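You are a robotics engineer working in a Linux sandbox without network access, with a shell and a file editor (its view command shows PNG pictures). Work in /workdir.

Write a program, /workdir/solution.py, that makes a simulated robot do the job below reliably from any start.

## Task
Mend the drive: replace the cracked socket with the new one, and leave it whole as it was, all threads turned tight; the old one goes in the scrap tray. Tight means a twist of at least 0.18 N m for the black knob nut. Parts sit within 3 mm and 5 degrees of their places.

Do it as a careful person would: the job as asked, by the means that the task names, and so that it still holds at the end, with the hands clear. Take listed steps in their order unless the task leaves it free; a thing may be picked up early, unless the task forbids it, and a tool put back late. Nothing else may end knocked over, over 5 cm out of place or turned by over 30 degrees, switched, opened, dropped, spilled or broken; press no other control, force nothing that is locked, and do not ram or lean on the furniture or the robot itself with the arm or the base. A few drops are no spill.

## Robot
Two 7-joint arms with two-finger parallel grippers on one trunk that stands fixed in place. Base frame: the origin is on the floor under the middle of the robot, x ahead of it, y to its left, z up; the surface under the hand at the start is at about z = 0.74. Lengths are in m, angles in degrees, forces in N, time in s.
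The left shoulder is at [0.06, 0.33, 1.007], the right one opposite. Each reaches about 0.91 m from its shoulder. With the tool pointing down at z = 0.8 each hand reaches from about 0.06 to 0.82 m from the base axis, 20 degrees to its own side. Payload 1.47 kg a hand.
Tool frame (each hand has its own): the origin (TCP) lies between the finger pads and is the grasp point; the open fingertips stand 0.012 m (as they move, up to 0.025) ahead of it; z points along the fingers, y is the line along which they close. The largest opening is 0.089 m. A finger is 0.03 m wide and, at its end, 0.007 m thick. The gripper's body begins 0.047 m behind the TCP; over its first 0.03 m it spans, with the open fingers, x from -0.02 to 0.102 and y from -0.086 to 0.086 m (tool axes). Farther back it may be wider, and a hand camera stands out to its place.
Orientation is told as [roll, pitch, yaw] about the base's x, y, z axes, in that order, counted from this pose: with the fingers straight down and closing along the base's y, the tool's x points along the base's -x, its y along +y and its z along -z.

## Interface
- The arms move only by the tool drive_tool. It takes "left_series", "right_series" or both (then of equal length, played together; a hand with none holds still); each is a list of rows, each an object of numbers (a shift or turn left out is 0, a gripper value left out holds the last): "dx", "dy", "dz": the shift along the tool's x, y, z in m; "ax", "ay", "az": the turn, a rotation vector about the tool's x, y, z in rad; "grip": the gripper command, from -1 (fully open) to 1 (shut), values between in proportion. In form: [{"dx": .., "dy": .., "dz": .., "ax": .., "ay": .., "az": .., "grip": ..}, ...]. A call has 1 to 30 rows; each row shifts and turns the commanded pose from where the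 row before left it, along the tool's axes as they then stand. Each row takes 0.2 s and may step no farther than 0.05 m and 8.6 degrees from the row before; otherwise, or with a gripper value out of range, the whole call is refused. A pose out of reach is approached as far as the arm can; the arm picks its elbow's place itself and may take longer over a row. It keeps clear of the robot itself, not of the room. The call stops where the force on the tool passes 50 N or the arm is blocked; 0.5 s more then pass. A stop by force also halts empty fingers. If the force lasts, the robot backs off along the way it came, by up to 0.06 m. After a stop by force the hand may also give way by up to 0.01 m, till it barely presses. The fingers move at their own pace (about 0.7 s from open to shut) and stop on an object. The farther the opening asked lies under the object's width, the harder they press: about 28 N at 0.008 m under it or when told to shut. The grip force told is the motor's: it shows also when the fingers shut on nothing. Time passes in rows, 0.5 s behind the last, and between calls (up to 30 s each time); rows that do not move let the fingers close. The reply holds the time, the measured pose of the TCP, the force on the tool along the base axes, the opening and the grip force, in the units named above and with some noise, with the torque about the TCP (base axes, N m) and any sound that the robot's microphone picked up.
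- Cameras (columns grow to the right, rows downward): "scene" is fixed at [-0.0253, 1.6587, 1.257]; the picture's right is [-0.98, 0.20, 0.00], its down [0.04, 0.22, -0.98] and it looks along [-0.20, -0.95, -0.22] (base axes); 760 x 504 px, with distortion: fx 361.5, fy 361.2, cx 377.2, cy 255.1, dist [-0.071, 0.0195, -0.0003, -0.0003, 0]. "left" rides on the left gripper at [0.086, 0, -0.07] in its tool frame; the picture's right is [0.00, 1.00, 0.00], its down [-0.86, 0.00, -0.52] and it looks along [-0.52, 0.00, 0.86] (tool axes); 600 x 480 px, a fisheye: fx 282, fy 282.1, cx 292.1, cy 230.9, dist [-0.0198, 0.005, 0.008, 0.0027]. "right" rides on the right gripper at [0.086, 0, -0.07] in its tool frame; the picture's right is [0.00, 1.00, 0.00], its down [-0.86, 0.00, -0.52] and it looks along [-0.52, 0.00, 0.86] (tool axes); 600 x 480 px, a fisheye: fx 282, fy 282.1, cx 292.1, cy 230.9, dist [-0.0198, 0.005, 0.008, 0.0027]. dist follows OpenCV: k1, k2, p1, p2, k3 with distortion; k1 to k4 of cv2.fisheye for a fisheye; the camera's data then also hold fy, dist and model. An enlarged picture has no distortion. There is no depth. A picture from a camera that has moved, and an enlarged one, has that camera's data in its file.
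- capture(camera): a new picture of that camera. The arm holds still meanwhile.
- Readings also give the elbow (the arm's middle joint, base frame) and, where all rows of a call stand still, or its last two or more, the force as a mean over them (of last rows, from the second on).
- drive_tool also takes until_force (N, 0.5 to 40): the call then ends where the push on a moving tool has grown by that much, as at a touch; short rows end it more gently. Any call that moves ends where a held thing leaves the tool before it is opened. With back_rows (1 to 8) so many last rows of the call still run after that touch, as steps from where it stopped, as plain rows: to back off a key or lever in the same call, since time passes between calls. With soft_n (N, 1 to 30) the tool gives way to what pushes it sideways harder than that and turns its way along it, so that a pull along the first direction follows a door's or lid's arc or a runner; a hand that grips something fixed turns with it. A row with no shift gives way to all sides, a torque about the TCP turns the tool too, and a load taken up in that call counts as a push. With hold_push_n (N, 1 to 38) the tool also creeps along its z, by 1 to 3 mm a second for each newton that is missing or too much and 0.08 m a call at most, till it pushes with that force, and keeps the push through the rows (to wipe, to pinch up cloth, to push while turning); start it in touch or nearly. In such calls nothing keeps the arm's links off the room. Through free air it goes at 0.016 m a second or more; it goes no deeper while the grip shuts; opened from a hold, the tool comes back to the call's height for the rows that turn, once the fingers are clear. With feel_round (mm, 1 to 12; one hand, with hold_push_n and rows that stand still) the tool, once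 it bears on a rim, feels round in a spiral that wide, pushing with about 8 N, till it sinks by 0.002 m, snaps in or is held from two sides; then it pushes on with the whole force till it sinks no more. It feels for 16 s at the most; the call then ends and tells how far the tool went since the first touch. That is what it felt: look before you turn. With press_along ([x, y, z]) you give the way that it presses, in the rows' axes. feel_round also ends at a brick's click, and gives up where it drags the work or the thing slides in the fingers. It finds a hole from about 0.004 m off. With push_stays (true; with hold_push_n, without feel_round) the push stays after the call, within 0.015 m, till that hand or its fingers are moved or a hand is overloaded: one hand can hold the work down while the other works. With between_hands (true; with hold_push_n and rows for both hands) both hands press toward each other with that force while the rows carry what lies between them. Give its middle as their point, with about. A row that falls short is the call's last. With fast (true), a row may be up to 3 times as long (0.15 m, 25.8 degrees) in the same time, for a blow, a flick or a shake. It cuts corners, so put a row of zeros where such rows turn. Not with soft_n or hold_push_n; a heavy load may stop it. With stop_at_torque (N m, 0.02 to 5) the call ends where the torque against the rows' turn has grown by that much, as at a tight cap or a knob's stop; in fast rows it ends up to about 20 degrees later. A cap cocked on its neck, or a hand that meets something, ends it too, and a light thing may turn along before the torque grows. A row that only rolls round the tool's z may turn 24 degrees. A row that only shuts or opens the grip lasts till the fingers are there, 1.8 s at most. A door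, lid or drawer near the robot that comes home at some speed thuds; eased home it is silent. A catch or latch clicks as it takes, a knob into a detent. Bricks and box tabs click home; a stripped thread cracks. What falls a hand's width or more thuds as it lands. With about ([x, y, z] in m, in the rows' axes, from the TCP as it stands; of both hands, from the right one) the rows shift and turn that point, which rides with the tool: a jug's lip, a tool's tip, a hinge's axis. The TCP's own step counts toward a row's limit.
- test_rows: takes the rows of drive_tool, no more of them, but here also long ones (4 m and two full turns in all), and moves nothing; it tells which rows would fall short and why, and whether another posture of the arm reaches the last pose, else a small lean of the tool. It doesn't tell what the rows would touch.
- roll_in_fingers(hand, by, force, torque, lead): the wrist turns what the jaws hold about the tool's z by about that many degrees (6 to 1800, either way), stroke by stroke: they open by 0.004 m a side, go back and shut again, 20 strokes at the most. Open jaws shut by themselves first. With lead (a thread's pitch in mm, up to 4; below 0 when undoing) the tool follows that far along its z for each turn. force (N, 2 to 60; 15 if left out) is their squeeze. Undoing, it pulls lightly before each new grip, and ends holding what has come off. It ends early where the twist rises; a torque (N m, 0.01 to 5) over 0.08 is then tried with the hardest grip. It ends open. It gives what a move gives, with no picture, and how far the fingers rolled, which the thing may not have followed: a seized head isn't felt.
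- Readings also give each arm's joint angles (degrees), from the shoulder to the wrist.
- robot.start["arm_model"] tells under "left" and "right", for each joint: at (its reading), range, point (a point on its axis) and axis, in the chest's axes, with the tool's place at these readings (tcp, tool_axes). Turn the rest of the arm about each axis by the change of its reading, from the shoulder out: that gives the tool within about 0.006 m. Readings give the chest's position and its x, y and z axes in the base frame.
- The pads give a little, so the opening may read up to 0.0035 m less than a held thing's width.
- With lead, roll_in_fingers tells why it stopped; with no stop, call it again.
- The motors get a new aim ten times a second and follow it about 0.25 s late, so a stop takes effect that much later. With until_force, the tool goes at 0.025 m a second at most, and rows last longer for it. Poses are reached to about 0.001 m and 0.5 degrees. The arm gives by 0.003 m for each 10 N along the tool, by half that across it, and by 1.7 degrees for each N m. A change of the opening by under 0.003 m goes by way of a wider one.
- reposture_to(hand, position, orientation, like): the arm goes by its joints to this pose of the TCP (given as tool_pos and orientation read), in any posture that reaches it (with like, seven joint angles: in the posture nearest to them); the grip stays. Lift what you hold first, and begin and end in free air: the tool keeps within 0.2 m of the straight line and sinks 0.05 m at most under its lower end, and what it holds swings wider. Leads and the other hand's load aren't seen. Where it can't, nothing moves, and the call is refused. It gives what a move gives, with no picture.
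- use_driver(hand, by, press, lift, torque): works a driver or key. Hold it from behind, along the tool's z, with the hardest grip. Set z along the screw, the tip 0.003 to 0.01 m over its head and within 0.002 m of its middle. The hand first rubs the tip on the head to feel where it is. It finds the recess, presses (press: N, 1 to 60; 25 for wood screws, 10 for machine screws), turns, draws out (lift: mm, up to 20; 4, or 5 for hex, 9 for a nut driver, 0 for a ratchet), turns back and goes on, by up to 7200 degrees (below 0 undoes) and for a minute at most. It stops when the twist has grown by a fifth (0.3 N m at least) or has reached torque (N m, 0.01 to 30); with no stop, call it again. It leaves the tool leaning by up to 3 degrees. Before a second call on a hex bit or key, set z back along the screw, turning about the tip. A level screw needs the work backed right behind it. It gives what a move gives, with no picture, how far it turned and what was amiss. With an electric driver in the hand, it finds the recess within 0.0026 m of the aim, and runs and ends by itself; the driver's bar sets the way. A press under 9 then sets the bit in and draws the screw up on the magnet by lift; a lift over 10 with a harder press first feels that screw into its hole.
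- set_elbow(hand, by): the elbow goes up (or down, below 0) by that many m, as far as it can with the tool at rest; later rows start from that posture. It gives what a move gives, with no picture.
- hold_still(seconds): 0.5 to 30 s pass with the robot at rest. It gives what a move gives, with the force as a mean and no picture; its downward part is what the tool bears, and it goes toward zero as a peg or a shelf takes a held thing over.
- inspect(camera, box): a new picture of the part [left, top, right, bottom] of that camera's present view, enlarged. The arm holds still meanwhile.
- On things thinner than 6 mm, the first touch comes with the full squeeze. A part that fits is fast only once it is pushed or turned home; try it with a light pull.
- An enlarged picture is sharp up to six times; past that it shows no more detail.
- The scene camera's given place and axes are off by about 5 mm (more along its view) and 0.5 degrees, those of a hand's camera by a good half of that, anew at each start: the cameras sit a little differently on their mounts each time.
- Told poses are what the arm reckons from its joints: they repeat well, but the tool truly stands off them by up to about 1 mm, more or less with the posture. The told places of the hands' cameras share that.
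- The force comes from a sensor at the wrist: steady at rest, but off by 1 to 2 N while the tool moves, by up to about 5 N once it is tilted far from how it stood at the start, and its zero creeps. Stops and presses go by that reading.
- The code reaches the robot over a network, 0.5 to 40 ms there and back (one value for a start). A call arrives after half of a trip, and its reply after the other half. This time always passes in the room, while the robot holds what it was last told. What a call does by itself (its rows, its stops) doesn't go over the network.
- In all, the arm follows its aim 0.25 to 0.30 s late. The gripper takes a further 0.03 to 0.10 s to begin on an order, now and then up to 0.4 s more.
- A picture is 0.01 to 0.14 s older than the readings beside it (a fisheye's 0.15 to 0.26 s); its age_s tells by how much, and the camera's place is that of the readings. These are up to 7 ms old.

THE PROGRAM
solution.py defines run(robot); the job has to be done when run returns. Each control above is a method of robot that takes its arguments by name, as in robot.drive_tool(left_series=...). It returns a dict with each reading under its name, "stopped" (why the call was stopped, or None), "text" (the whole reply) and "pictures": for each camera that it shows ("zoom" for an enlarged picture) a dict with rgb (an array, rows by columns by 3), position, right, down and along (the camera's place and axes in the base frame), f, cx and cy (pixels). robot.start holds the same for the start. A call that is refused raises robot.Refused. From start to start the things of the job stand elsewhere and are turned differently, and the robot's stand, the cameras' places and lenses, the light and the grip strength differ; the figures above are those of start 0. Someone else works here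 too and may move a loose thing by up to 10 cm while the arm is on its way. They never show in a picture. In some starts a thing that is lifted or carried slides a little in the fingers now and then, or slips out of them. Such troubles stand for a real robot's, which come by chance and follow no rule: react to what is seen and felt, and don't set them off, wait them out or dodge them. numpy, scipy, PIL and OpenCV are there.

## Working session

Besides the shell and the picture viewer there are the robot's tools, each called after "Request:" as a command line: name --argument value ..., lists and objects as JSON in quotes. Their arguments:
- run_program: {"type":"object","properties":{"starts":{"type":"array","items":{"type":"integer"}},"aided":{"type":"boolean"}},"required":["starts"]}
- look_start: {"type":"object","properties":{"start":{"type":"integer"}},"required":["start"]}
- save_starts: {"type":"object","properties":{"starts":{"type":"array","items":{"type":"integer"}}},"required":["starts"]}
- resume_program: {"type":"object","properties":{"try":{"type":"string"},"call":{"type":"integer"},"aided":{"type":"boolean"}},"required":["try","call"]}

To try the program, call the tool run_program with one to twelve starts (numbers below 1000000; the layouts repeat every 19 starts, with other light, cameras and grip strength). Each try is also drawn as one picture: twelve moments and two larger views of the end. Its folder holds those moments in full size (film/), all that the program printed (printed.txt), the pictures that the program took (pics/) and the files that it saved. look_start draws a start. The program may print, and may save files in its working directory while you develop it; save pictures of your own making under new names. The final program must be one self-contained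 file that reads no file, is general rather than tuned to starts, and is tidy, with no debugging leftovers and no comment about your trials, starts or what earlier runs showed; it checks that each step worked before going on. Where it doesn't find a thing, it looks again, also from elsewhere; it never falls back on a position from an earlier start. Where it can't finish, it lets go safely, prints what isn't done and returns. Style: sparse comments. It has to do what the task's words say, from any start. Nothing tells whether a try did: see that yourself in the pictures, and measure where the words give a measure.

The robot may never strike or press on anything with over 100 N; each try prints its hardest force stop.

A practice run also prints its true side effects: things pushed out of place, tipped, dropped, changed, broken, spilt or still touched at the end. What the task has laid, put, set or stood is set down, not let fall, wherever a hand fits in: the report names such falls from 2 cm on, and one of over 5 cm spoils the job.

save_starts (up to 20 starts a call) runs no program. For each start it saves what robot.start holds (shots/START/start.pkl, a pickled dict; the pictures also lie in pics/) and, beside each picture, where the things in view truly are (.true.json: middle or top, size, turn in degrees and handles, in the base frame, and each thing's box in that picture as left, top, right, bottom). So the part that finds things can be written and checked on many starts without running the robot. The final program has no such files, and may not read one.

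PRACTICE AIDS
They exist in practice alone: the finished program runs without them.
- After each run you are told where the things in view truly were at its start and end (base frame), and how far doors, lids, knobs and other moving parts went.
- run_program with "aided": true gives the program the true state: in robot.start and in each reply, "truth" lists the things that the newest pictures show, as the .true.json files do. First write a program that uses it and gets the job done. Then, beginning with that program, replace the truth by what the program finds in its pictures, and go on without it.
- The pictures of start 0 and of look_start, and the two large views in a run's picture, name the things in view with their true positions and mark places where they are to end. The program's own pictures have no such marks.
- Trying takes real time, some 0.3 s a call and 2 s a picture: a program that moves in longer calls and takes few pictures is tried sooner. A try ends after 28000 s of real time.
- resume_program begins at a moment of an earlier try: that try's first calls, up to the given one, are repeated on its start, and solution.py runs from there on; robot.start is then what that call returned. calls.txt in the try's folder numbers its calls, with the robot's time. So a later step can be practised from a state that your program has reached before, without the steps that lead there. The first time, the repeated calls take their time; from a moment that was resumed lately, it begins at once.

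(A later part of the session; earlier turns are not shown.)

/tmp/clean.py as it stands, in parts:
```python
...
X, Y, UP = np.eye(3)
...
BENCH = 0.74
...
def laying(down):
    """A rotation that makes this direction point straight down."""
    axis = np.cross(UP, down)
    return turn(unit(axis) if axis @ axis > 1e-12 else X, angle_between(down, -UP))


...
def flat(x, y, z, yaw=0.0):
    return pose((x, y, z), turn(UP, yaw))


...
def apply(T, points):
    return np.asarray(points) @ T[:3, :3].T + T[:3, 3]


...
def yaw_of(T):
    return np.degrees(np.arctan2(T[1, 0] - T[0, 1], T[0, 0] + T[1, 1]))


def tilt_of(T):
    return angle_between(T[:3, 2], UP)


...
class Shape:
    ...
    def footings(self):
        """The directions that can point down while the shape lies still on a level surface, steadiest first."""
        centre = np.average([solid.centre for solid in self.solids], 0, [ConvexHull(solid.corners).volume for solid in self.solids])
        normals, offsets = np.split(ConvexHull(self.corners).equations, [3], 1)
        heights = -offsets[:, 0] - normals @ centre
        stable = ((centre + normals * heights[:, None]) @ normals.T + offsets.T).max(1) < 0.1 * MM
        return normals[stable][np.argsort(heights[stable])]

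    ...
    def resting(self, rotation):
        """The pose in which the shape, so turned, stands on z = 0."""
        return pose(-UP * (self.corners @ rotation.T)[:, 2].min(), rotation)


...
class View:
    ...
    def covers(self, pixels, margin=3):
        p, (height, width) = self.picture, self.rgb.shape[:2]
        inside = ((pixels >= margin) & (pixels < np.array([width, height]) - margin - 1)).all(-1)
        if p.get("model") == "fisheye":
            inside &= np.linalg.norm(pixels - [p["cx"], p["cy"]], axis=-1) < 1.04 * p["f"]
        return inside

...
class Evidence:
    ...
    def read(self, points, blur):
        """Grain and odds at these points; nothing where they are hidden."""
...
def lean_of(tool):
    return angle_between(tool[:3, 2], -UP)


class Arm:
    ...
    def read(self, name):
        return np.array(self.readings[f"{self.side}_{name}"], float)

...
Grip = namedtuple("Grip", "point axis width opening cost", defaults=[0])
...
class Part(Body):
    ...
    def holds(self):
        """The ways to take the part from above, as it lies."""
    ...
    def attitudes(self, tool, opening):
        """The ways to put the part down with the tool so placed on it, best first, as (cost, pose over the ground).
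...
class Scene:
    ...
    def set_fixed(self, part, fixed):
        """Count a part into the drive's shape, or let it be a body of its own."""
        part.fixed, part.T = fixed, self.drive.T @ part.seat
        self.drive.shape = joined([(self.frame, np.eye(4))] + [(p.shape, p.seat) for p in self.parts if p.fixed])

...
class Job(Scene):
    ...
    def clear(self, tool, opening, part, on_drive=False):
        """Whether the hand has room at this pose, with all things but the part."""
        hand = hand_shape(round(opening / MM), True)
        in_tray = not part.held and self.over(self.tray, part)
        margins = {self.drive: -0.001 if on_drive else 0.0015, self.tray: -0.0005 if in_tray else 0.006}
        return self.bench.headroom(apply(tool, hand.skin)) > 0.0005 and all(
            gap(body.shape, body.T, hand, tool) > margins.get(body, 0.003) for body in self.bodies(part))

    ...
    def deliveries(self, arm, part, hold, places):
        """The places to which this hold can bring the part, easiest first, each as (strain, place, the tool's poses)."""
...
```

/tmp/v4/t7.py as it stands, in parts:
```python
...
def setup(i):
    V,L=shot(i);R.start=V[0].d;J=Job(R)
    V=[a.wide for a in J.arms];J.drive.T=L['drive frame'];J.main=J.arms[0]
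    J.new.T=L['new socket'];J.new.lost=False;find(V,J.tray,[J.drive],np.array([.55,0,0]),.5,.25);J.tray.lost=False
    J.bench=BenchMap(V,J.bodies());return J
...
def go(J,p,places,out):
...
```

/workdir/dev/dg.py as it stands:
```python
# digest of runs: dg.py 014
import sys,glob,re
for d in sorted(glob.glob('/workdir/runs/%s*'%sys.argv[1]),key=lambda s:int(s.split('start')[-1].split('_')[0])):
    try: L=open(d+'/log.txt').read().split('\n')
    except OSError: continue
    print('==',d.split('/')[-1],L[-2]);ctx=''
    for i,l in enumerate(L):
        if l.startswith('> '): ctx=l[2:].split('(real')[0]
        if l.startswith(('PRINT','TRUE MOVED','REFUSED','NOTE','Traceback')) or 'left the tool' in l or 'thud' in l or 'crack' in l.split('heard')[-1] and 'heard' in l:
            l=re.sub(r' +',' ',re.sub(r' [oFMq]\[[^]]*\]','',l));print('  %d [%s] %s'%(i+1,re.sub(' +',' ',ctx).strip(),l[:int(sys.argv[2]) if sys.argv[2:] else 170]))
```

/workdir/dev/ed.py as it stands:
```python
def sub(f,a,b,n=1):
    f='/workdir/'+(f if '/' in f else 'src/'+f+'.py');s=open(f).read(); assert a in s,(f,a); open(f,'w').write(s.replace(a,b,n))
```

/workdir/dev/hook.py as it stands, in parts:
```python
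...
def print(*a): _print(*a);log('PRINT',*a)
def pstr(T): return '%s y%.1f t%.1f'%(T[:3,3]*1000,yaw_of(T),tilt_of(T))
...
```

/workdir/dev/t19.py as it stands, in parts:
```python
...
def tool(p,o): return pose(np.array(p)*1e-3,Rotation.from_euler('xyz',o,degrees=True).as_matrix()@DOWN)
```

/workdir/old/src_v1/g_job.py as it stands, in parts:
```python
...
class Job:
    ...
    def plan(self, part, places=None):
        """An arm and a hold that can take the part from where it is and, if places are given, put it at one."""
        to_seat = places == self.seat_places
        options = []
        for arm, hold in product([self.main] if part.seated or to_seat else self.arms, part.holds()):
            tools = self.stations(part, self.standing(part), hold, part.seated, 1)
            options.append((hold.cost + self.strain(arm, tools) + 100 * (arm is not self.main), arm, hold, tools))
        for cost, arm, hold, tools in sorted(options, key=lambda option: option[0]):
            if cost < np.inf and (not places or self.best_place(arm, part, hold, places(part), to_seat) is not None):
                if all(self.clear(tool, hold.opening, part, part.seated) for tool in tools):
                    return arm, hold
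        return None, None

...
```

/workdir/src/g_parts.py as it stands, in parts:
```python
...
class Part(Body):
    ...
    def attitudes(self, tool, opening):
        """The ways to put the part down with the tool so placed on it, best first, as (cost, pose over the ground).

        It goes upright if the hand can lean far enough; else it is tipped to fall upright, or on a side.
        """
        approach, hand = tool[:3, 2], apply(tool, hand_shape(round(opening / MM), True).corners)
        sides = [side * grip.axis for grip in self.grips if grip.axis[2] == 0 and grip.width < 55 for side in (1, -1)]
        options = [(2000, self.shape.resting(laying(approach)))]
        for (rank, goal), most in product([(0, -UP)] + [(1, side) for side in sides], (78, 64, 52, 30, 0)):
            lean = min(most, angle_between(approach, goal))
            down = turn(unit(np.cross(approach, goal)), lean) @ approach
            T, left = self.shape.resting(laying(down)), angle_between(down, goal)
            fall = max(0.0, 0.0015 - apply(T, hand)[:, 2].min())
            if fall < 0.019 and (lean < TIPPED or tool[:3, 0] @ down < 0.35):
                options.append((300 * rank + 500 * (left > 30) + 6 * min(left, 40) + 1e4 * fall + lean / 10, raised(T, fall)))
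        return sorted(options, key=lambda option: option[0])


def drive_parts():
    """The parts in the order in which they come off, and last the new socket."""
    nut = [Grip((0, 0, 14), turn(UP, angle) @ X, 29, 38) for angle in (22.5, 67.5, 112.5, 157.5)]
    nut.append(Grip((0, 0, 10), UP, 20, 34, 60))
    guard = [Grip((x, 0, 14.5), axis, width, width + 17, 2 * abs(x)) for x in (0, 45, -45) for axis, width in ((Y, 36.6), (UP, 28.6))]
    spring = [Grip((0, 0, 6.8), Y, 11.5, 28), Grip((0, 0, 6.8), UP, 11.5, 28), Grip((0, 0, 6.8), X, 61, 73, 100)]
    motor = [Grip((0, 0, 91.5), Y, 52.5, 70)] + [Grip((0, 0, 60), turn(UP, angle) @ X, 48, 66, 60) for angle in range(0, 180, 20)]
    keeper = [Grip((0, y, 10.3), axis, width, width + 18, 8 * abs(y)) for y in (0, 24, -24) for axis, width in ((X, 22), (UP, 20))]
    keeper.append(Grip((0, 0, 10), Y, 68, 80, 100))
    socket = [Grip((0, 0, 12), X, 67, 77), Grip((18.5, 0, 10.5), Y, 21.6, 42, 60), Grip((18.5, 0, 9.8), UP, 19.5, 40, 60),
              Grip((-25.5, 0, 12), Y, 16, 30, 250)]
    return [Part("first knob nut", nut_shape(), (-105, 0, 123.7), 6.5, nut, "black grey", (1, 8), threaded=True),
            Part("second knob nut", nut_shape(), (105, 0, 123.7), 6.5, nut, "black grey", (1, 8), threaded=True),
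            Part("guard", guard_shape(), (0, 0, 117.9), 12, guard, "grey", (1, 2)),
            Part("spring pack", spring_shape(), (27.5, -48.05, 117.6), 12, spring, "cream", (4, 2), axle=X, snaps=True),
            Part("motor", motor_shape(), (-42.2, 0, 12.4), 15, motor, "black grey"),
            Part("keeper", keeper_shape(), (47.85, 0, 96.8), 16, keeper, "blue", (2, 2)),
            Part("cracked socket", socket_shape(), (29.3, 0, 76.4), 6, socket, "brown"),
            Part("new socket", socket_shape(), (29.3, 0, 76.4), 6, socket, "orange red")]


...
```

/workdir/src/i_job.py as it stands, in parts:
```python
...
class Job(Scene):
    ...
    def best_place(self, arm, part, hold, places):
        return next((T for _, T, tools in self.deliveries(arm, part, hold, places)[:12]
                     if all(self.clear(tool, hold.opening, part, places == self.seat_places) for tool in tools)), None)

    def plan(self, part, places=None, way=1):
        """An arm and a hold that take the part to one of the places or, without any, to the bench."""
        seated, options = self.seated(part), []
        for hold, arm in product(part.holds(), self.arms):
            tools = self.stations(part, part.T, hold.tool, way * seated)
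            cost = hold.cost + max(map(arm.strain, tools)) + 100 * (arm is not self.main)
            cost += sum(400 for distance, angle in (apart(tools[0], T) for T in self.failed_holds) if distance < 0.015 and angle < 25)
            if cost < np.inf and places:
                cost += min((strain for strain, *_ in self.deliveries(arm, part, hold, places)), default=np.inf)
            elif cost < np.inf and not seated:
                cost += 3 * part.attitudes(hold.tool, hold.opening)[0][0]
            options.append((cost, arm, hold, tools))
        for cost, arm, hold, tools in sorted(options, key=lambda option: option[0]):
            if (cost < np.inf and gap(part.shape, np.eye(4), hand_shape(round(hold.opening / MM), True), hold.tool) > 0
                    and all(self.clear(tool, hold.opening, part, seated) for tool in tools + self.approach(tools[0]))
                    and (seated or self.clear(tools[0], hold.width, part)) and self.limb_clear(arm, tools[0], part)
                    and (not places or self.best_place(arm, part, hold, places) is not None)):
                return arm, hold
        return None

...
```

```bash
cd /workdir; mkdir -p old/src_v7; cp src/* old/src_v7/; cat dev/ed.py; cat dev/t7.py; cat dev/t19.py; cat dev/vis.py; cat dev/x_snap.py; cat src/b_solid.py | sed -n 60,149p
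```

```text
def sub(f,a,b,n=1):
    f='/workdir/'+(f if '/' in f else 'src/'+f+'.py');s=open(f).read(); assert a in s,(f,a); open(f,'w').write(s.replace(a,b,n))
exec(open('/workdir/dev/vis.py').read())
for f in ['f_arm','g_parts','h_scene','i_job']: exec(compile(open(f'/workdir/src/{f}.py').read(),f,'exec'))
class R:
    Refused=KeyError
def setup(i):
    V,L=shot(i);R.start=V[0].d;J=Job(R)
    V=[a.wide for a in J.arms];J.drive.T=L['drive frame'];J.main=J.arms[0]
    J.new.T=L['new socket'];J.new.lost=False;find(V,J.tray,[J.drive],np.array([.55,0,0]),.5,.25);J.tray.lost=False
    J.bench=BenchMap(V,J.bodies());return J
def fake(arm,T):
    arm.readings.update({arm.side+'_tool_pos':T[:3,3],arm.side+'_orientation':Rotation.from_matrix(T[:3,:3]@DOWN).as_euler('xyz',degrees=True)})
def go(J,p,places,out):
    if p.fixed: J.set_fixed(p,False)
    for k in range(5):
        if not places and J.on_bench(p): return
        arm,h=(places and J.plan(p,places)) or J.plan(p) or (None,None)
        if arm is None:
            p.lost=True;t=time.time();ways=list(islice(J.presses(p),40))
            got=next(((s,a,T) for s in J.slides(p) for a,T in ways if J.can_press(a,shifted(T,s),p)),None) if ways else None;p.lost=False
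            if got is None: out.append(p.name+' FAIL ways %d'%len(ways));return
            out.append('DRAG %s l%.0f %.0fs'%((got[0]*1e3).round(),lean_of(got[2]),time.time()-t));p.T=shifted(p.T,got[0]);continue
        T=p.T@h.tool;fake(arm,T);arm.take(p,h)
        P=J.best_place(arm,p,h,places) if places else None;direct=P is not None
        if not direct: P=J.parking_place(arm,places)
        out.append('%s:%s w%.0f l%.0f>%.0f r%.0f>%.0f%s'%(p.name[:3],arm.side[0],h.width*1e3,lean_of(T),lean_of(P@h.tool),arm.roll(T),arm.roll(P@h.tool),' t%.0f z%.0f'%(tilt_of(P),1e3*(apply(P,p.shape.corners)[:,2].min()-BENCH)) if tilt_of(P)>1 else ''))
        fake(arm,P@h.tool);arm.leave()
        if direct and places==J.seat_places: J.set_fixed(p,True)
        if not direct and tilt_of(P)>1:
            d=min([-UP,*p.shape.footings[:]],key=lambda d:angle_between(d,-P[2,:3])-20*(abs(d[2])<.1 or d[2]<-.99));p.T=flat(*P[:2,3],BENCH,yaw_of(P@inv(pose(rotation=laying(d)))))@p.shape.resting(laying(d))
        if direct: return
    out.append('LOOP')
if __name__=='__main__':
  for i in map(int,sys.argv[1:]):
    J=setup(i);t=time.time();out=[]
    try:
        for p in J.covers: go(J,p,None,out)
        go(J,J.old,J.tray_places,out)
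        for p in [J.new]+J.covers[::-1]: go(J,p,J.seat_places,out)
    except Trouble as e: out.append(str(e))
    print(i,*[o for o in out if ' l0>0' not in o or ':r' in o or o[:3] in('new','cra')],len(out),'%.0fs'%(time.time()-t),sep=' | ',flush=True)
import sys;sys.argv=['x']
exec(open('/workdir/dev/t18.py').read())
def load(run,n):
    d=pickle.load(open(f'/workdir/runs/{run}/loc{int(n):03d}.pk','rb'));d['first']=int(n)
    V,L=shot(int(run.split('start')[1])%19);R.start=V[0].d;J=Job(R);pp,dr,others=scene(run,d,{});dr.shape=whole();J.bench=BenchMap([pk(run,k,pk(run,5).mount) for k in (1,2,3,4)],others);J.drive.T=d['drive'];J.tray.T=d['tray'];J.tray.lost=False
    for p,(n,T,fixed,lost,off) in zip(J.parts,d['parts']): p.T,p.fixed,p.lost,p.offset=T,fixed,lost,off
    part=[p for p in J.parts if p.name==d['name']][0];J.set_fixed(part,False);part.lost=False;part.T=d['T']
    return J,part
def tool(p,o): return pose(np.array(p)*1e-3,Rotation.from_euler('xyz',o,degrees=True).as_matrix()@DOWN)
import pickle,glob,os,sys,time
for f in ['a_head','b_solid','c_parts','d_view','e_find']:
    if os.path.exists(f'/workdir/src/{f}.py'): exec(compile(open(f'/workdir/src/{f}.py').read(),f,'exec'))
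np.set_printoptions(precision=2,suppress=True,linewidth=200)
def tool_of(d,side): return pose(d[side+'_tool_pos'],Rotation.from_euler('xyz',d[side+'_orientation'],degrees=True).as_matrix()@DOWN)
def load(f,mount,side=None):
    d=pickle.load(open(f,'rb'));side=side or d['side']
    p=d['pictures'].get(side) or d['pictures']['zoom']
    v=View(p,tool_of(d,side),d[side+'_grip_width'],mount);v.d=d;v.name=f[-22:];return v
def overlay(v,bodies,z=1,grip=False):
    im=(255*(v.rgb/255)**0.7).astype('u1');im=cv2.resize(im,None,fx=z,fy=z,interpolation=cv2.INTER_CUBIC)
    cols=[(255,0,0),(255,255,0),(0,255,255),(255,0,255),(0,255,0),(255,128,0),(128,128,255),(255,255,255)]
    for i,b in enumerate(bodies):
        if not hasattr(b.shape,'points'): continue
        P,_=v.outline(b,bodies)
        for u in (v.project(apply(b.world(v.tool),P))+.5)*z-.5: cv2.circle(im,(int(u[0]*16),int(u[1]*16)),14,cols[i%8],-1,cv2.LINE_AA,4)
    if grip:
        for s in v.hand.solids:
            for a,b,*_ in s.edges():
                u=v.project(apply(v.tool,np.linspace(a,b,12)))*z
                if np.abs(u).max()<3000: cv2.polylines(im,[u.astype('i4')],False,(0,255,0))
    im=np.ascontiguousarray(im[::-1,::-1]);cv2.putText(im,getattr(v,'name',''),(3,14),0,.45,(255,255,0))
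    return im
def show(ims,cols=3,f='/tmp/m.png'):
    h=max(i.shape[0] for i in ims);w=max(i.shape[1] for i in ims);W=np.zeros((h*((len(ims)+cols-1)//cols),w*cols,3),'u1')
    for k,i in enumerate(ims): W[h*(k//cols):h*(k//cols)+i.shape[0],w*(k%cols):w*(k%cols)+i.shape[1]]=i
    cv2.imwrite(f,W[...,::-1])
def pstr(T): return '%s yaw %.2f tilt %.2f'%(T[:3,3]*1000,yaw_of(T),tilt_of(T))
def ortho(v,T,z,xr,yr,res=0.2):
    xs=np.arange(*xr,res);ys=np.arange(*yr,res)[::-1]
    X=np.stack([*np.meshgrid(xs,ys),np.full((len(ys),len(xs)),z)],-1)*MM
    u=v.project(apply(T,X)).astype('f4')
    im=cv2.remap((255*(v.rgb/255)**0.7).astype('u1'),u,None,cv2.INTER_LINEAR)
    for x in range(int(np.ceil(xr[0]/10))*10,int(xr[1]),10):
        i=int(round((x-xr[0])/res));im[::4,i]=(255,0,0);cv2.putText(im,str(x),(i+2,10),0,.35,(255,255,0))
    for y in range(int(np.ceil(yr[0]/10))*10,int(yr[1]),10):
        i=int(round((ys[0]-y)/res))
        if 0<=i<len(ys): im[i,::4]=(255,0,0);cv2.putText(im,str(y),(0,i-2),0,.35,(255,255,0))
    return im

import json
def shot(i):
    d=pickle.load(open(f'/workdir/shots/{i}/start.pkl','rb'));L={}
    for c in ('left','right','scene'):
        for f in glob.glob(f'/workdir/shots/{i}/pics/*_{c}.true.json'):
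            for t in (lambda j: j if isinstance(j,list) else j['things'])(json.load(open(f))):
                if 'centre' in t: L[t['name']]=flat(*t['centre'][:2],.74,t['yaw'])
    V=[View(d['pictures'][s],tool_of(d,s),d[s+'_grip_width'],np.zeros(6)) for s in ('left','right')]
    for v,s in zip(V,'LR'): v.name=f'{i}{s}';v.d=d
    if 'drive frame' in L: L['drive frame']=L['drive frame']@flat(0,.007,0)
    return V,L
SEATS=dict(socket=(29.3,0,76.4),keeper=(47.85,0,96.8),motor=(-42.2,0,12.4),spring=(27.5,-48.05,117.6),guard=(0,0,117.9))
def whole(): return joined([(frame_shape(),np.eye(4))]+[(globals()[n+'_shape'](),pose(np.array(c)*MM)) for n,c in SEATS.items()]+[(nut_shape(),flat(x,0,.1238)) for x in (.105,-.105)])
def pk(run,n,mount=None):
    d=pickle.load(open(f'/workdir/runs/{run}/v{n:03d}.pk','rb'));p=d['p'];p['rgb']=cv2.imdecode(np.frombuffer(p['rgb'],'u1'),1)[...,::-1]
    v=View(p,d['tool'],d['width'],d['mount'] if mount is None else mount);v.name=f'{run} {n}';return v
def steps(self):
    yield 'survey',self.survey
    if 0:
        nut=self.covers[0]
        yield 'off',partial(self.carry,nut,None,None)
        for k,off in enumerate([(.003,0),(0,.003),(-.002,-.002),(0,0)]):
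            yield 'try',partial(self.carry,nut,self.seat_places,partial(nut_try,self,off))
        return
    sp=self.covers[3]
    yield 'off',partial(self.carry,sp,None,None)
    for g in 'IZZI':
        def relabel(g=g):
            R={'I':np.eye(3),'Z':turn(UP,180),'X':turn(X,90)}[g];m=sp.shape.middle;sp.T=sp.T@pose(m-R@m,R);log('NOTE relabel',g)
        yield 'relabel',relabel
        yield 'on',partial(self.carry,sp,self.seat_places,self.install)
        yield 'off',partial(self.carry,sp,None,None)
Job.steps=steps
def nut_try(self,off,arm,part,place):
    seat=inv(levelled(self.drive.T))@place
    aim=lambda h: raised(levelled(self.drive.T)@seat,h)@inv(part.T)
    self.convey(arm,aim(0));self.lower(arm,aim(part.guided+.004))
    self.measure_held(arm,[apply(self.drive.T@seat@inv(part.T),part.corners(1.3))],{self.drive:ON_BENCH})
    log('NOTE aim',aim(0)[:3,3]*1e3,off)
    arm.move(shifted(aim(part.guided+.003),(*off,0)),pace=.005)
    r=self.start_thread(arm,shifted(aim(0),(*off,0)),True);log('NOTE started',r)
    if r: self.release(arm);self.measure_part(arm,part)
    else: arm.feel(raised(arm.pose,.02),force=15);self.park(arm,None)
PROF=[0]
_ph=Job.push_home
def ph(self,arm,home,search):
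    PROF[0]+=1
    if PROF[0]<=3:
        arm.move(raised(home,.007),pace=.002);s=arm.pose
        for k in range(1,40):
            arm.drive([row(np.r_[-arm.pose[2,:3]*.0005,0,0,0])]+[STILL]*2)
            if abs(arm.read('wrist_force')[2])>26: break
        log('NOTE true',tstr('spring'))
        return True
    r=_ph(self,arm,home,search)
    arm.feel(raised(arm.pose,-.02),force=22,pace=.001)
    return arm.pose[2,3]-home[2,3]<.0027
Job.push_home=ph
    angles = np.radians(phase) + np.arange(sides) * 2 * np.pi / sides
    return np.c_[x + radius * np.cos(angles), y + radius * np.sin(angles)]


def prism(outline, z0, z1, **kind):
    return Solid(level(outline, z0), level(outline, z1), **kind)


def box(x0, x1, y0, y1, z0, z1, **kind):
    return prism(rectangle(x0, x1, y0, y1), z0, z1, **kind)


def rod(x, y, radius, z0, z1):
    return prism(circle(x, y, radius, 32 if radius > 6 else 16), z0, z1, smooth=True)


class Shape:
    """Solids, plus outlines marked on their top faces, with sample points along all that shows as an edge."""

    def __init__(self, solids, marks=(), spacing=2.0):
        self.solids, self.marks, self.spacing = solids, marks, spacing
        self.corners = np.vstack([solid.corners for solid in solids])
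        self.middle = (self.corners.min(0) + self.corners.max(0)) / 2
        self.radius = np.linalg.norm(self.corners - self.middle, axis=1).max()
        edges = [edge for solid in solids if solid.drawn for edge in solid.edges()]
        edges += [(a * MM, b * MM, UP, UP, True) for ring in marks for a, b in zip(ring, np.roll(ring, -1, 0))]
        if not edges:
            return
        starts, ends, first, second, crease = map(np.array, zip(*edges))
        counts = np.maximum(1, np.round(np.linalg.norm(ends - starts, axis=1) / (spacing * MM))).astype(int)
        which = np.repeat(np.arange(len(edges)), counts)
        along = np.concatenate([(np.arange(count) + 0.5) / count for count in counts])
        points = starts[which] + (ends - starts)[which] * along[:, None]
        first, second = first[which], second[which]
        keep = (first == second).all(1) | ((self.distance(points + 0.3 * MM * (first - 0.3 * second)) > 0)
                                           & (self.distance(points + 0.3 * MM * (second - 0.3 * first)) > 0))
        self.points, self.first, self.second = points[keep], first[keep], second[keep]
        self.tangents, self.crease = unit(ends - starts)[which][keep], crease[which][keep]

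    @cached_property
    def skin(self):
        points = np.vstack([solid.skin() for solid in self.solids])
        return points[np.unique(np.round(points / 0.003), axis=0, return_index=True)[1]]

    @cached_property
    def filling(self):
        """Points scattered through the inside."""
        points = np.random.default_rng(0).uniform(self.corners.min(0), self.corners.max(0), (2000, 3))
        return points[np.any([solid.distance(points) < 0 for solid in self.solids if solid.drawn], axis=0)][:50]

    @cached_property
    def footings(self):
        """The directions that can point down while the shape lies still on a level surface, steadiest first."""
        centre = np.average([solid.centre for solid in self.solids], 0, [ConvexHull(solid.corners).volume for solid in self.solids])
        normals, offsets = np.split(ConvexHull(self.corners).equations, [3], 1)
        heights = -offsets[:, 0] - normals @ centre
        stable = ((centre + normals * heights[:, None]) @ normals.T + offsets.T).max(1) < 0.1 * MM
        return normals[stable][np.argsort(heights[stable])]

    def distance(self, points):
        return np.min([solid.distance(points) for solid in self.solids], axis=0)

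    def facing(self, eye):
        """Indices of the samples that show as edges from the eye, if nothing is in the way."""
        first = ((eye - self.points) * self.first).sum(1) > 0
        second = ((eye - self.points) * self.second).sum(1) > 0
        return np.flatnonzero(np.where(self.crease, first | second, first != second))

    def resting(self, rotation):
        """The pose in which the shape, so turned, stands on z = 0."""
        return pose(-UP * (self.corners @ rotation.T)[:, 2].min(), rotation)


def joined(placed):
    """One shape made of several (shape, pose) pairs."""
    solids = [solid.moved(T) for shape, T in placed for solid in shape.solids]
    marks = [apply(T, ring * MM) / MM for shape, T in placed for ring in shape.marks]
    return Shape(solids, marks, 2.5)


def gap(first, first_pose, second, second_pose):
    """Roughly how far apart two shapes are; below zero they overlap."""
    relative = inv(first_pose) @ second_pose
    apart_by = np.linalg.norm(apply(relative, second.middle) - first.middle) - first.radius - second.radius
    if apart_by > 0.02:
        return apart_by
    return min(first.distance(apply(relative, second.skin)).min(),
               second.distance(apply(inv(relative), first.skin)).min())
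```

```bash
cd /workdir; cat > dev/t30.py <<'EOF'
import sys
exec(open('/workdir/dev/t7.py').read().split("if __name__")[0])
J=setup(int(sys.argv[1]))
for p in J.covers[:3]: go(J,p,None,[])
g=J.covers[2]
for p in J.covers[:2]: pass
base=g.T.copy()
for side in (1,-1):
  g.T=flat(*base[:2,3],BENCH,yaw_of(base))@g.shape.resting(laying(side*Y))
  print('lying',pstr(g.T))
  for h in g.holds():
    if lean_of(g.T@h.tool)<1 and h.cost<300:
        a=g.attitudes(h.tool,h.opening)
        print('  hold',(h.tool[:3,3]*1e3).round(1),h.opening,h.cost,[ (round(c),'tilt %.0f'%tilt_of(T),'z %.1f'%(1e3*apply(T,g.shape.corners)[:,2].min()),'lean %.0f'%lean_of(T@h.tool)) for c,T in a[:3]])
  out=[];go(J,g,J.seat_places,out);print(out)
  J.set_fixed(g,False)
EOF
python3 dev/t30.py 7
```

```text
lying [520.  400.  758.3] yaw 178.00 tilt 90.00
  hold [  0.  -20.4  14.5] 0.0456 0.0006482565609049326 [(293, 'tilt 26', 'z 13.1', 'lean 64'), (300, 'tilt 90', 'z 0.0', 'lean 0'), (300, 'tilt 90', 'z 0.0', 'lean 0')]
  hold [  0.  -20.4  14.5] 0.0456 0.0006482565609049326 [(293, 'tilt 26', 'z 13.1', 'lean 64'), (300, 'tilt 90', 'z 0.0', 'lean 0'), (300, 'tilt 90', 'z 0.0', 'lean 0')]
  hold [ 45.  -20.4  14.5] 0.0456 90.00064825656091 [(293, 'tilt 26', 'z 13.1', 'lean 64'), (300, 'tilt 90', 'z 0.0', 'lean 0'), (300, 'tilt 90', 'z 0.0', 'lean 0')]
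  hold [ 45.  -20.4  14.5] 0.0456 90.00064825656091 [(293, 'tilt 26', 'z 13.1', 'lean 64'), (300, 'tilt 90', 'z 0.0', 'lean 0'), (300, 'tilt 90', 'z 0.0', 'lean 0')]
  hold [-45.  -20.4  14.5] 0.0456 90.00064825656091 [(293, 'tilt 26', 'z 13.1', 'lean 64'), (300, 'tilt 90', 'z 0.0', 'lean 0'), (300, 'tilt 90', 'z 0.0', 'lean 0')]
  hold [-45.  -20.4  14.5] 0.0456 90.00064825656091 [(293, 'tilt 26', 'z 13.1', 'lean 64'), (300, 'tilt 90', 'z 0.0', 'lean 0'), (300, 'tilt 90', 'z 0.0', 'lean 0')]
['gua:l w29 l19>64 r-6>-57 t26 z0', 'gua:l w37 l0>0 r18>45']
lying [520.  400.  758.3] yaw 178.00 tilt 90.00
  hold [-0.  20.4 14.5] 0.0456 0.0006482565609049326 [(293, 'tilt 26', 'z 13.1', 'lean 64'), (300, 'tilt 90', 'z 0.0', 'lean 0'), (300, 'tilt 90', 'z 0.0', 'lean 0')]
  hold [-0.  20.4 14.5] 0.0456 0.0006482565609049326 [(293, 'tilt 26', 'z 13.1', 'lean 64'), (300, 'tilt 90', 'z 0.0', 'lean 0'), (300, 'tilt 90', 'z 0.0', 'lean 0')]
  hold [45.  20.4 14.5] 0.0456 90.00064825656091 [(293, 'tilt 26', 'z 13.1', 'lean 64'), (300, 'tilt 90', 'z 0.0', 'lean 0'), (300, 'tilt 90', 'z 0.0', 'lean 0')]
  hold [45.  20.4 14.5] 0.0456 90.00064825656091 [(293, 'tilt 26', 'z 13.1', 'lean 64'), (300, 'tilt 90', 'z 0.0', 'lean 0'), (300, 'tilt 90', 'z 0.0', 'lean 0')]
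  hold [-45.   20.4  14.5] 0.0456 90.00064825656091 [(293, 'tilt 26', 'z 13.1', 'lean 64'), (300, 'tilt 90', 'z 0.0', 'lean 0'), (300, 'tilt 90', 'z 0.0', 'lean 0')]
  hold [-45.   20.4  14.5] 0.0456 90.00064825656091 [(293, 'tilt 26', 'z 13.1', 'lean 64'), (300, 'tilt 90', 'z 0.0', 'lean 0'), (300, 'tilt 90', 'z 0.0', 'lean 0')]
['gua:l w29 l19>64 r-8>61 t26 z0', 'gua:l w37 l0>0 r20>45']
```

```bash
cd /workdir; python3 - <<'EOF'
exec(open('/workdir/dev/ed.py').read())
sub('g_parts','''    guard = [Grip((x, 0, 14.5), axis, width, width + 17, 2 * abs(x)) for x in (0, 45, -45) for axis, width in ((Y, 36.6), (UP, 28.6))]
''','''    guard = [Grip((x, y, 14.5), axis, width, width + 17, 2 * abs(x))
             for x in (0, 45, -45) for y, axis, width in ((0, Y, 36.6), (14.5, UP, 28.6), (-14.5, UP, 28.6))]
''')
sub('g_parts','(78, 64, 52, 30, 0)','(78, 70, 64, 61, 52, 30, 0)')
EOF
cat >> dev/t30.py <<'EOF'
g.T=flat(*base[:2,3],BENCH,yaw_of(base))@g.shape.resting(laying(UP))
for h in g.holds():
    if lean_of(g.T@h.tool)<1 and h.cost<80:
        a=g.attitudes(h.tool,h.opening)
        print('  hold',(h.tool[:3,3]*1e3).round(1),h.opening,h.cost,[ (round(c),'tilt %.0f'%tilt_of(T),'z %.1f'%(1e3*apply(T,g.shape.corners)[:,2].min()),'lean %.0f'%lean_of(T@h.tool)) for c,T in a[:3]])
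out=[];go(J,g,J.seat_places,out);print(out)
print(g.shape.footings.round(2))
EOF
python3 dev/t30.py 7 | grep -v '45\. '
```

```text
lying [520.  400.  758.3] yaw 178.00 tilt 90.00
  hold [-0.  -8.6 14.5] 0.0456 0.0006482565609049326 [(300, 'tilt 90', 'z 0.0', 'lean 0'), (300, 'tilt 90', 'z 0.0', 'lean 0'), (300, 'tilt 90', 'z 0.0', 'lean 0')]
  hold [-0.  -8.6 14.5] 0.0456 0.0006482565609049326 [(300, 'tilt 90', 'z 0.0', 'lean 0'), (300, 'tilt 90', 'z 0.0', 'lean 0'), (300, 'tilt 90', 'z 0.0', 'lean 0')]
  hold [  0.  -34.9  14.5] 0.0456 0.0006482565609049326 [(190, 'tilt 29', 'z 1.0', 'lean 61'), (230, 'tilt 26', 'z 6.7', 'lean 64'), (300, 'tilt 90', 'z 0.0', 'lean 0')]
  hold [  0.  -34.9  14.5] 0.0456 0.0006482565609049326 [(190, 'tilt 29', 'z 1.0', 'lean 61'), (230, 'tilt 26', 'z 6.7', 'lean 64'), (300, 'tilt 90', 'z 0.0', 'lean 0')]
['gua:l w29 l0>61 r-9>-58 t29 z1', 'gua:l w37 l0>0 r13>45']
lying [520.  400.  758.3] yaw 178.00 tilt 90.00
  hold [-0.  34.9 14.5] 0.0456 0.0006482565609049326 [(190, 'tilt 29', 'z 1.0', 'lean 61'), (230, 'tilt 26', 'z 6.7', 'lean 64'), (300, 'tilt 90', 'z 0.0', 'lean 0')]
  hold [-0.  34.9 14.5] 0.0456 0.0006482565609049326 [(190, 'tilt 29', 'z 1.0', 'lean 61'), (230, 'tilt 26', 'z 6.7', 'lean 64'), (300, 'tilt 90', 'z 0.0', 'lean 0')]
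  hold [ 0.   8.6 14.5] 0.0456 0.0006482565609049326 [(300, 'tilt 90', 'z 0.0', 'lean 0'), (300, 'tilt 90', 'z 0.0', 'lean 0'), (300, 'tilt 90', 'z 0.0', 'lean 0')]
  hold [ 0.   8.6 14.5] 0.0456 0.0006482565609049326 [(300, 'tilt 90', 'z 0.0', 'lean 0'), (300, 'tilt 90', 'z 0.0', 'lean 0'), (300, 'tilt 90', 'z 0.0', 'lean 0')]
['gua:l w29 l0>61 r-12>66 t29 z1', 'gua:l w37 l0>0 r-49>45']
  hold [ 0.   0.  -5.3] 0.0536 0.0006482565609049326 [(579, 'tilt 119', 'z 9.9', 'lean 61'), (579, 'tilt 119', 'z 9.9', 'lean 61'), (579, 'tilt 119', 'z 9.9', 'lean 61')]
  hold [ 0.   0.  -5.3] 0.0536 0.0006482565609049326 [(579, 'tilt 119', 'z 9.9', 'lean 61'), (579, 'tilt 119', 'z 9.9', 'lean 61'), (579, 'tilt 119', 'z 9.9', 'lean 61')]
['gua:l w37 l19>61 r-7>60 t117 z0', 'gua:l w29 l0>61 r18>60 t29 z1', 'gua:l w37 l0>0 r33>45']
[[-0.  0. -1.]
 [-0.  0. -1.]
 [ 0. -0.  1.]
 [ 0. -0.  1.]
 [ 0.  1.  0.]
 [ 0.  1.  0.]
 [ 0. -1.  0.]
 [ 0. -1.  0.]]
```

```bash
cd /workdir; nproc; (for i in $(seq 0 18); do echo $i; done | xargs -P 8 -n 1 python3 dev/t7.py | sort -n > /tmp/plan_before.txt); python3 - <<'EOF'
exec(open('/workdir/dev/ed.py').read())
sub('g_parts','''    guard = [Grip((x, y, 14.5), axis, width, width + 17, 2 * abs(x))
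             for x in (0, 45, -45) for y, axis, width in ((0, Y, 36.6), (14.5, UP, 28.6), (-14.5, UP, 28.6))]
''','''    guard = [Grip((x, 0, z), Y, 36.6, 53.6, 2 * abs(x) + cost) for x in (0, 45, -45) for z, cost in ((14.5, 0), (4, 150))]
    guard += [Grip((x, y, 14.5), UP, 28.6, 45.6, 2 * abs(x)) for x in (0, 45, -45) for y in (14.5, -14.5)]
''')
sub('g_parts','(78, 70, 64, 61, 52, 30, 0)','(78, 64, 61, 52, 30, 0)')
sub('i_job','''        return next((T for _, T, tools in self.deliveries(arm, part, hold, places)[:12]
                     if all(self.clear(tool, hold.opening, part, places == self.seat_places) for tool in tools)), None)
''','''        for _, T, tools in self.deliveries(arm, part, hold, places)[:12]:
            if all(self.clear(tool, width, part, places == self.seat_places) for tool in tools for width in (hold.opening, hold.width)):
                return T
        return None
''')
sub('i_job','(seated or self.clear(tools[0], hold.width, part))','self.clear(tools[0], hold.width, part, seated)')
EOF
(for i in $(seq 0 18); do echo $i; done | xargs -P 8 -n 1 python3 dev/t7.py | sort -n > /tmp/plan_after.txt); diff <(sed 's/ | [0-9]*s$//' /tmp/plan_before.txt) <(sed 's/ | [0-9]*s$//' /tmp/plan_after.txt); cat /tmp/plan_after.txt | cut -c1-330; python3 dev/t30.py 7 | grep -v '45\. ' | tail -14
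```

```text
2
3c3
< 2 | cra:l w67 l9>9 r36>23 | new:l w67 l0>0 r42>30 | 14
---
> 2 | cra:r w67 l5>5 r-32>6 | new:l w67 l0>0 r42>30 | 14
14c14
< 13 | cra:r w67 l9>9 r-60>59 | new:l w67 l9>9 r-114>2 | 14
---
> 13 | cra:l w67 l0>0 r3>1 | cra:r w67 l0>0 r-72>37 | new:l w67 l9>9 r-114>2 | 15
16c16
< 15 | cra:l w67 l13>13 r-23>20 | new:l w67 l0>0 r12>-16 | 14
---
> 15 | cra:l w67 l0>0 r-16>11 | cra:r w67 l0>0 r-66>3 | new:l w67 l0>0 r12>-16 | 15
18c18
< 17 | sec:l w29 l13>13 r-71>-24 | cra:r w67 l19>19 r50>-69 | new:r w67 l19>19 r-117>50 | sec:l w29 l9>9 r34>46 | 14
---
> 17 | sec:l w29 l13>13 r-71>-24 | cra:l w67 l0>0 r-85>34 | cra:r w67 l9>9 r-43>-59 | new:r w67 l19>19 r-117>50 | sec:l w29 l9>9 r34>46 | 15
0 | cra:l w67 l0>0 r16>35 | new:l w67 l0>0 r50>16 | 14 | 35s
1 | cra:l w67 l0>0 r-27>-42 | new:l w67 l0>0 r90>-27 | 14 | 31s
2 | cra:r w67 l5>5 r-32>6 | new:l w67 l0>0 r42>30 | 14 | 33s
3 | cra:r w67 l0>0 r-52>-2 | new:l w67 l0>0 r7>17 | 14 | 35s
4 | cra:l w67 l0>0 r25>-26 | new:l w67 l0>0 r-39>25 | 14 | 33s
5 | cra:r w67 l0>0 r-32>4 | new:l w67 l0>0 r128>33 | 14 | 35s
6 | sec:l w29 l5>5 r-38>1 | cra:r w67 l9>9 r-33>-29 | new:l w67 l0>0 r149>26 | sec:l w29 l5>5 r1>46 | 14 | 30s
7 | cra:r w67 l0>0 r73>-0 | new:l w67 l0>0 r91>-43 | 14 | 33s
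8 | cra:l w67 l5>5 r64>1 | new:l w16 l9>9 r-137>-28 | 14 | 31s
9 | cra:l w67 l0>0 r-10>-12 | new:l w67 l0>0 r-51>-10 | 14 | 32s
10 | cra:l w67 l0>0 r23>-8 | new:l w67 l0>0 r68>23 | 14 | 32s
11 | sec:l w29 l19>19 r-71>-56 | cra:r w67 l5>5 r-8>-11 | new:l w67 l0>0 r-10>49 | sec:l w29 l13>13 r28>52 | 14 | 30s
12 | cra:r w67 l0>0 r-74>6 | new:r w67 l0>0 r103>-74 | 14 | 34s
13 | cra:l w67 l0>0 r3>1 | cra:r w67 l0>0 r-72>37 | new:l w67 l9>9 r-114>2 | 15 | 38s
14 | cra:r w67 l9>9 r-43>8 | new:l w67 l0>0 r-20>19 | 14 | 32s
15 | cra:l w67 l0>0 r-16>11 | cra:r w67 l0>0 r-66>3 | new:l w67 l0>0 r12>-16 | 15 | 38s
16 | cra:r w67 l0>0 r-81>-44 | new:l w67 l0>0 r-32>-13 | 14 | 12s
17 | sec:l w29 l13>13 r-71>-24 | cra:l w67 l0>0 r-85>34 | cra:r w67 l9>9 r-43>-59 | new:r w67 l19>19 r-117>50 | sec:l w29 l9>9 r34>46 | 15 | 13s
18 | cra:l w67 l0>0 r-14>-3 | new:l w16 l19>19 r0>94 | 14 | 12s
  hold [ 0.   8.6 14.5] 0.0456 0.0006482565609049326 [(300, 'tilt 90', 'z 0.0', 'lean 0'), (300, 'tilt 90', 'z 0.0', 'lean 0'), (300, 'tilt 90', 'z 0.0', 'lean 0')]
  hold [ 0.   8.6 14.5] 0.0456 0.0006482565609049326 [(300, 'tilt 90', 'z 0.0', 'lean 0'), (300, 'tilt 90', 'z 0.0', 'lean 0'), (300, 'tilt 90', 'z 0.0', 'lean 0')]
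['gua:l w29 l0>61 r-12>66 t29 z1', 'gua:l w37 l0>0 r-49>45']
  hold [ 0.   0.  -5.3] 0.0536 0.0006482565609049326 [(579, 'tilt 119', 'z 9.9', 'lean 61'), (579, 'tilt 119', 'z 9.9', 'lean 61'), (579, 'tilt 119', 'z 9.9', 'lean 61')]
  hold [ 0.   0.  -5.3] 0.0536 0.0006482565609049326 [(579, 'tilt 119', 'z 9.9', 'lean 61'), (579, 'tilt 119', 'z 9.9', 'lean 61'), (579, 'tilt 119', 'z 9.9', 'lean 61')]
['gua:l w37 l19>61 r-7>60 t117 z0', 'gua:l w29 l0>61 r18>60 t29 z1', 'gua:l w37 l0>0 r33>45']
[[-0.  0. -1.]
 [-0.  0. -1.]
 [ 0. -0.  1.]
 [ 0. -0.  1.]
 [ 0.  1.  0.]
 [ 0.  1.  0.]
 [ 0. -1.  0.]
 [ 0. -1.  0.]]
```

```bash
cd /workdir; python3 - <<'EOF'
exec(open('/workdir/dev/ed.py').read())
sub('i_job','''        for _, T, tools in self.deliveries(arm, part, hold, places)[:12]:
            if all(self.clear(tool, width, part, places == self.seat_places) for tool in tools for width in (hold.opening, hold.width)):
                return T
        return None
''','''        to_seat = places == self.seat_places
        widths = [hold.opening] + [hold.width] * to_seat
        return next((T for _, T, tools in self.deliveries(arm, part, hold, places)[:12]
                     if all(self.clear(tool, width, part, to_seat) for tool, width in product(tools, widths))), None)
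''')
EOF
(for i in 2 13 15 17; do echo $i; done | xargs -P 2 -n 1 python3 dev/t7.py | sort -n)
```

```text
2 | cra:l w67 l9>9 r36>23 | new:l w67 l0>0 r42>30 | 14 | 8s
13 | cra:r w67 l9>9 r-60>59 | new:l w67 l9>9 r-114>2 | 14 | 8s
15 | cra:l w67 l13>13 r-23>20 | new:l w67 l0>0 r12>-16 | 14 | 7s
17 | sec:l w29 l13>13 r-71>-24 | cra:r w67 l19>19 r50>-69 | new:r w67 l19>19 r-117>50 | sec:l w29 l9>9 r34>46 | 14 | 7s
```

```bash
cd /workdir; cat dev/t18.py | head -40; ls runs/029_start132/loc*.pk; python3 dev/dg.py 029 170 | grep -A40 start132 | head -60
```

```text
# plannability of located poses in a forced-drop run: t18.py run locnumber
__name__='x';exec(open('/workdir/dev/t7.py').read());exec(open('/workdir/dev/t11.py').read().split('def scene',1)[1].join(['def scene','']))
for run,n in zip(sys.argv[1::2],sys.argv[2::2]):
    d=pickle.load(open(f'/workdir/runs/{run}/loc{int(n):03d}.pk','rb'));d['first']=int(n)
    V,L=shot(int(run.split('start')[1])%19);R.start=V[0].d;J=Job(R);pp,dr,others=scene(run,d,{});dr.shape=whole();J.bench=BenchMap([pk(run,k,pk(run,5).mount) for k in (1,2,3,4)],others);J.drive.T=d['drive'];J.tray.T=d['tray'];J.tray.lost=False
    for p,(n,T,fixed,lost,off) in zip(J.parts,d['parts']): p.T,p.fixed,p.lost,p.offset=T,fixed,lost,off
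    part=[p for p in J.parts if p.name==d['name']][0];J.set_fixed(part,False);part.lost=False;out=[]
    go(J,part,J.seat_places,out);print(run,*out,sep=' | ')
runs/029_start132/loc038.pk
runs/029_start132/loc064.pk
runs/029_start132/loc074.pk
runs/029_start132/loc092.pk
runs/029_start132/loc099.pk
runs/029_start132/loc106.pk
runs/029_start132/loc113.pk
runs/029_start132/loc120.pk
runs/029_start132/loc127.pk
runs/029_start132/loc134.pk
runs/029_start132/loc141.pk
runs/029_start132/loc148.pk
runs/029_start132/loc155.pk
runs/029_start132/loc162.pk
runs/029_start132/loc169.pk
runs/029_start132/loc176.pk
runs/029_start132/loc183.pk
runs/029_start132/loc190.pk
runs/029_start132/loc197.pk
runs/029_start132/loc204.pk
== 029_start132 END real 2394
  310 [scrap left cracked socket]  c236 drive l t425 n9 p[589.2 -15. 904.9] w75.9 heard: thud
  312 [scrap left cracked socket] NOTE forced drop cracked socket row 5 from z137 D [157. 51. 136.]
  313 [scrap left cracked socket] PRINT cracked socket: it slipped out of the fingers
  336 [recover] NOTE located True cracked socket [575.47 22.16 750.78] y-121.7 t17.0 m0.77 {[0.574, 0.019, 0.761] y-122.0 t17 z[0.74, 0.782]} loc043
  448 [install left motor] TRUE MOVED pulley guard [ 566. 371. 754. -156. 0.] [ 579. 398. 754. -151. 0.]
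  449 [install left motor]  c331 drive l t586 n15 p[596.6 349.6 914.3] w0.0 stopped in row 7 (left hand): the held thing left the tool 
  450 [install left motor] PRINT motor: it slipped out of the fingers
  452 [recover] TRUE MOVED pulley guard [ 579. 398. 754. -151. 0.] [ 545. 458. 754. -140. 0.]
  474 [recover] NOTE located True motor [628.91 371.54 764.12] y-139.7 t88.5 m0.58 {[0.653, 0.312, 0.78] y-144.0 t88 z[0.731, 0.828]} loc069
  500 [park left] TRUE MOVED pulley guard [ 545. 458. 754. -140. 0.] [ 621. 351. 754. -148. 0.]
  523 [park left] NOTE located True motor [504.6 512.66 765.73] y-148.1 t89.4 m0.63 {[0.503, 0.447, 0.776] y-165.0 t88 z[0.721, 0.832]} loc079
  595 [pick left spring pack lean 0 w12] PRINT spring pack: the fingers met something on the way to it
  617 [recover] NOTE located True spring pack [581.18 296.22 741.25] y-154.7 t2.4 m0.77 {[0.582, 0.296, 0.747] y-154.0 t0 z[0.74, 0.754]} loc097
  626 [pick left spring pack lean 0 w61] PRINT spring pack: the fingers met something on the way to it
  648 [recover] NOTE located True spring pack [581.39 295.73 741.63] y-154.6 t0.9 m0.81 {[0.582, 0.296, 0.747] y-154.0 t0 z[0.74, 0.754]} loc104
  657 [pick left spring pack lean 1 w12] PRINT spring pack: the fingers met something on the way to it
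  679 [recover] NOTE located True spring pack [581.71 295.73 741.54] y-154.5 t0.8 m0.83 {[0.582, 0.296, 0.747] y-154.0 t0 z[0.74, 0.754]} loc111
  688 [pick left spring pack lean 1 w12] PRINT spring pack: the fingers met something on the way to it
  710 [recover] NOTE located True spring pack [581.87 295.03 741.51] y-154.7 t0.6 m0.75 {[0.582, 0.295, 0.747] y-153.0 t0 z[0.74, 0.754]} loc118
  719 [pick left spring pack lean 1 w12] PRINT spring pack: the fingers met something on the way to it
  741 [recover] NOTE located True spring pack [582.33 295.14 741.19] y-154.6 t0.7 m0.76 {[0.583, 0.295, 0.747] y-153.0 t0 z[0.74, 0.754]} loc125
  750 [pick left spring pack lean 0 w61] PRINT spring pack: the fingers met something on the way to it
  772 [recover] NOTE located True spring pack [582.21 295.12 741.52] y-154.1 t0.6 m0.82 {[0.583, 0.295, 0.747] y-153.0 t0 z[0.74, 0.754]} loc132
  781 [pick left spring pack lean 1 w12] PRINT spring pack: the fingers met something on the way to it
  803 [recover] NOTE located True spring pack [582.14 295.24 741.33] y-154.5 t1.0 m0.75 {[0.583, 0.295, 0.747] y-153.0 t0 z[0.74, 0.754]} loc139
  812 [pick left spring pack lean 1 w12] PRINT spring pack: the fingers met something on the way to it
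  834 [recover] NOTE located True spring pack [582.53 294.8 741.78] y-154.3 t1.4 m0.77 {[0.583, 0.295, 0.747] y-153.0 t0 z[0.74, 0.754]} loc146
  843 [pick left spring pack lean 0 w61] PRINT spring pack: the fingers met something on the way to it
  865 [recover] NOTE located True spring pack [582.64 294.18 741.58] y-153.9 t0.4 m0.82 {[0.583, 0.295, 0.747] y-153.0 t0 z[0.74, 0.754]} loc153
  874 [pick left spring pack lean 0 w12] PRINT spring pack: the fingers met something on the way to it
  896 [recover] NOTE located True spring pack [582.64 294.66 741.27] y-154.5 t1.5 m0.70 {[0.583, 0.295, 0.747] y-153.0 t0 z[0.74, 0.754]} loc160
  905 [pick left spring pack lean 0 w61] PRINT spring pack: the fingers met something on the way to it
  927 [recover] NOTE located True spring pack [582.93 294.48 741.25] y-153.6 t0.9 m0.83 {[0.583, 0.294, 0.747] y-153.0 t0 z[0.74, 0.754]} loc167
  936 [pick left spring pack lean 1 w12] PRINT spring pack: the fingers met something on the way to it
  958 [recover] NOTE located True spring pack [582.9 294.1 741.1] y-154.2 t2.1 m0.77 {[0.583, 0.294, 0.747] y-153.0 t0 z[0.74, 0.754]} loc174
  966 [pick left spring pack lean 19 w61] PRINT spring pack: the spring pack is not where it was
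  988 [recover] NOTE located True spring pack [582.95 294.59 741.63] y-153.3 t0.5 m0.83 {[0.583, 0.294, 0.747] y-153.0 t0 z[0.74, 0.754]} loc181
  997 [pick left spring pack lean 0 w12] PRINT spring pack: the fingers met something on the way to it
  1019 [recover] NOTE located True spring pack [583.49 293.52 741.43] y-153.6 t0.7 m0.83 {[0.584, 0.294, 0.747] y-153.0 t0 z[0.74, 0.754]} loc188
  1028 [pick left spring pack lean 1 w12] PRINT spring pack: the fingers met something on the way to it
```

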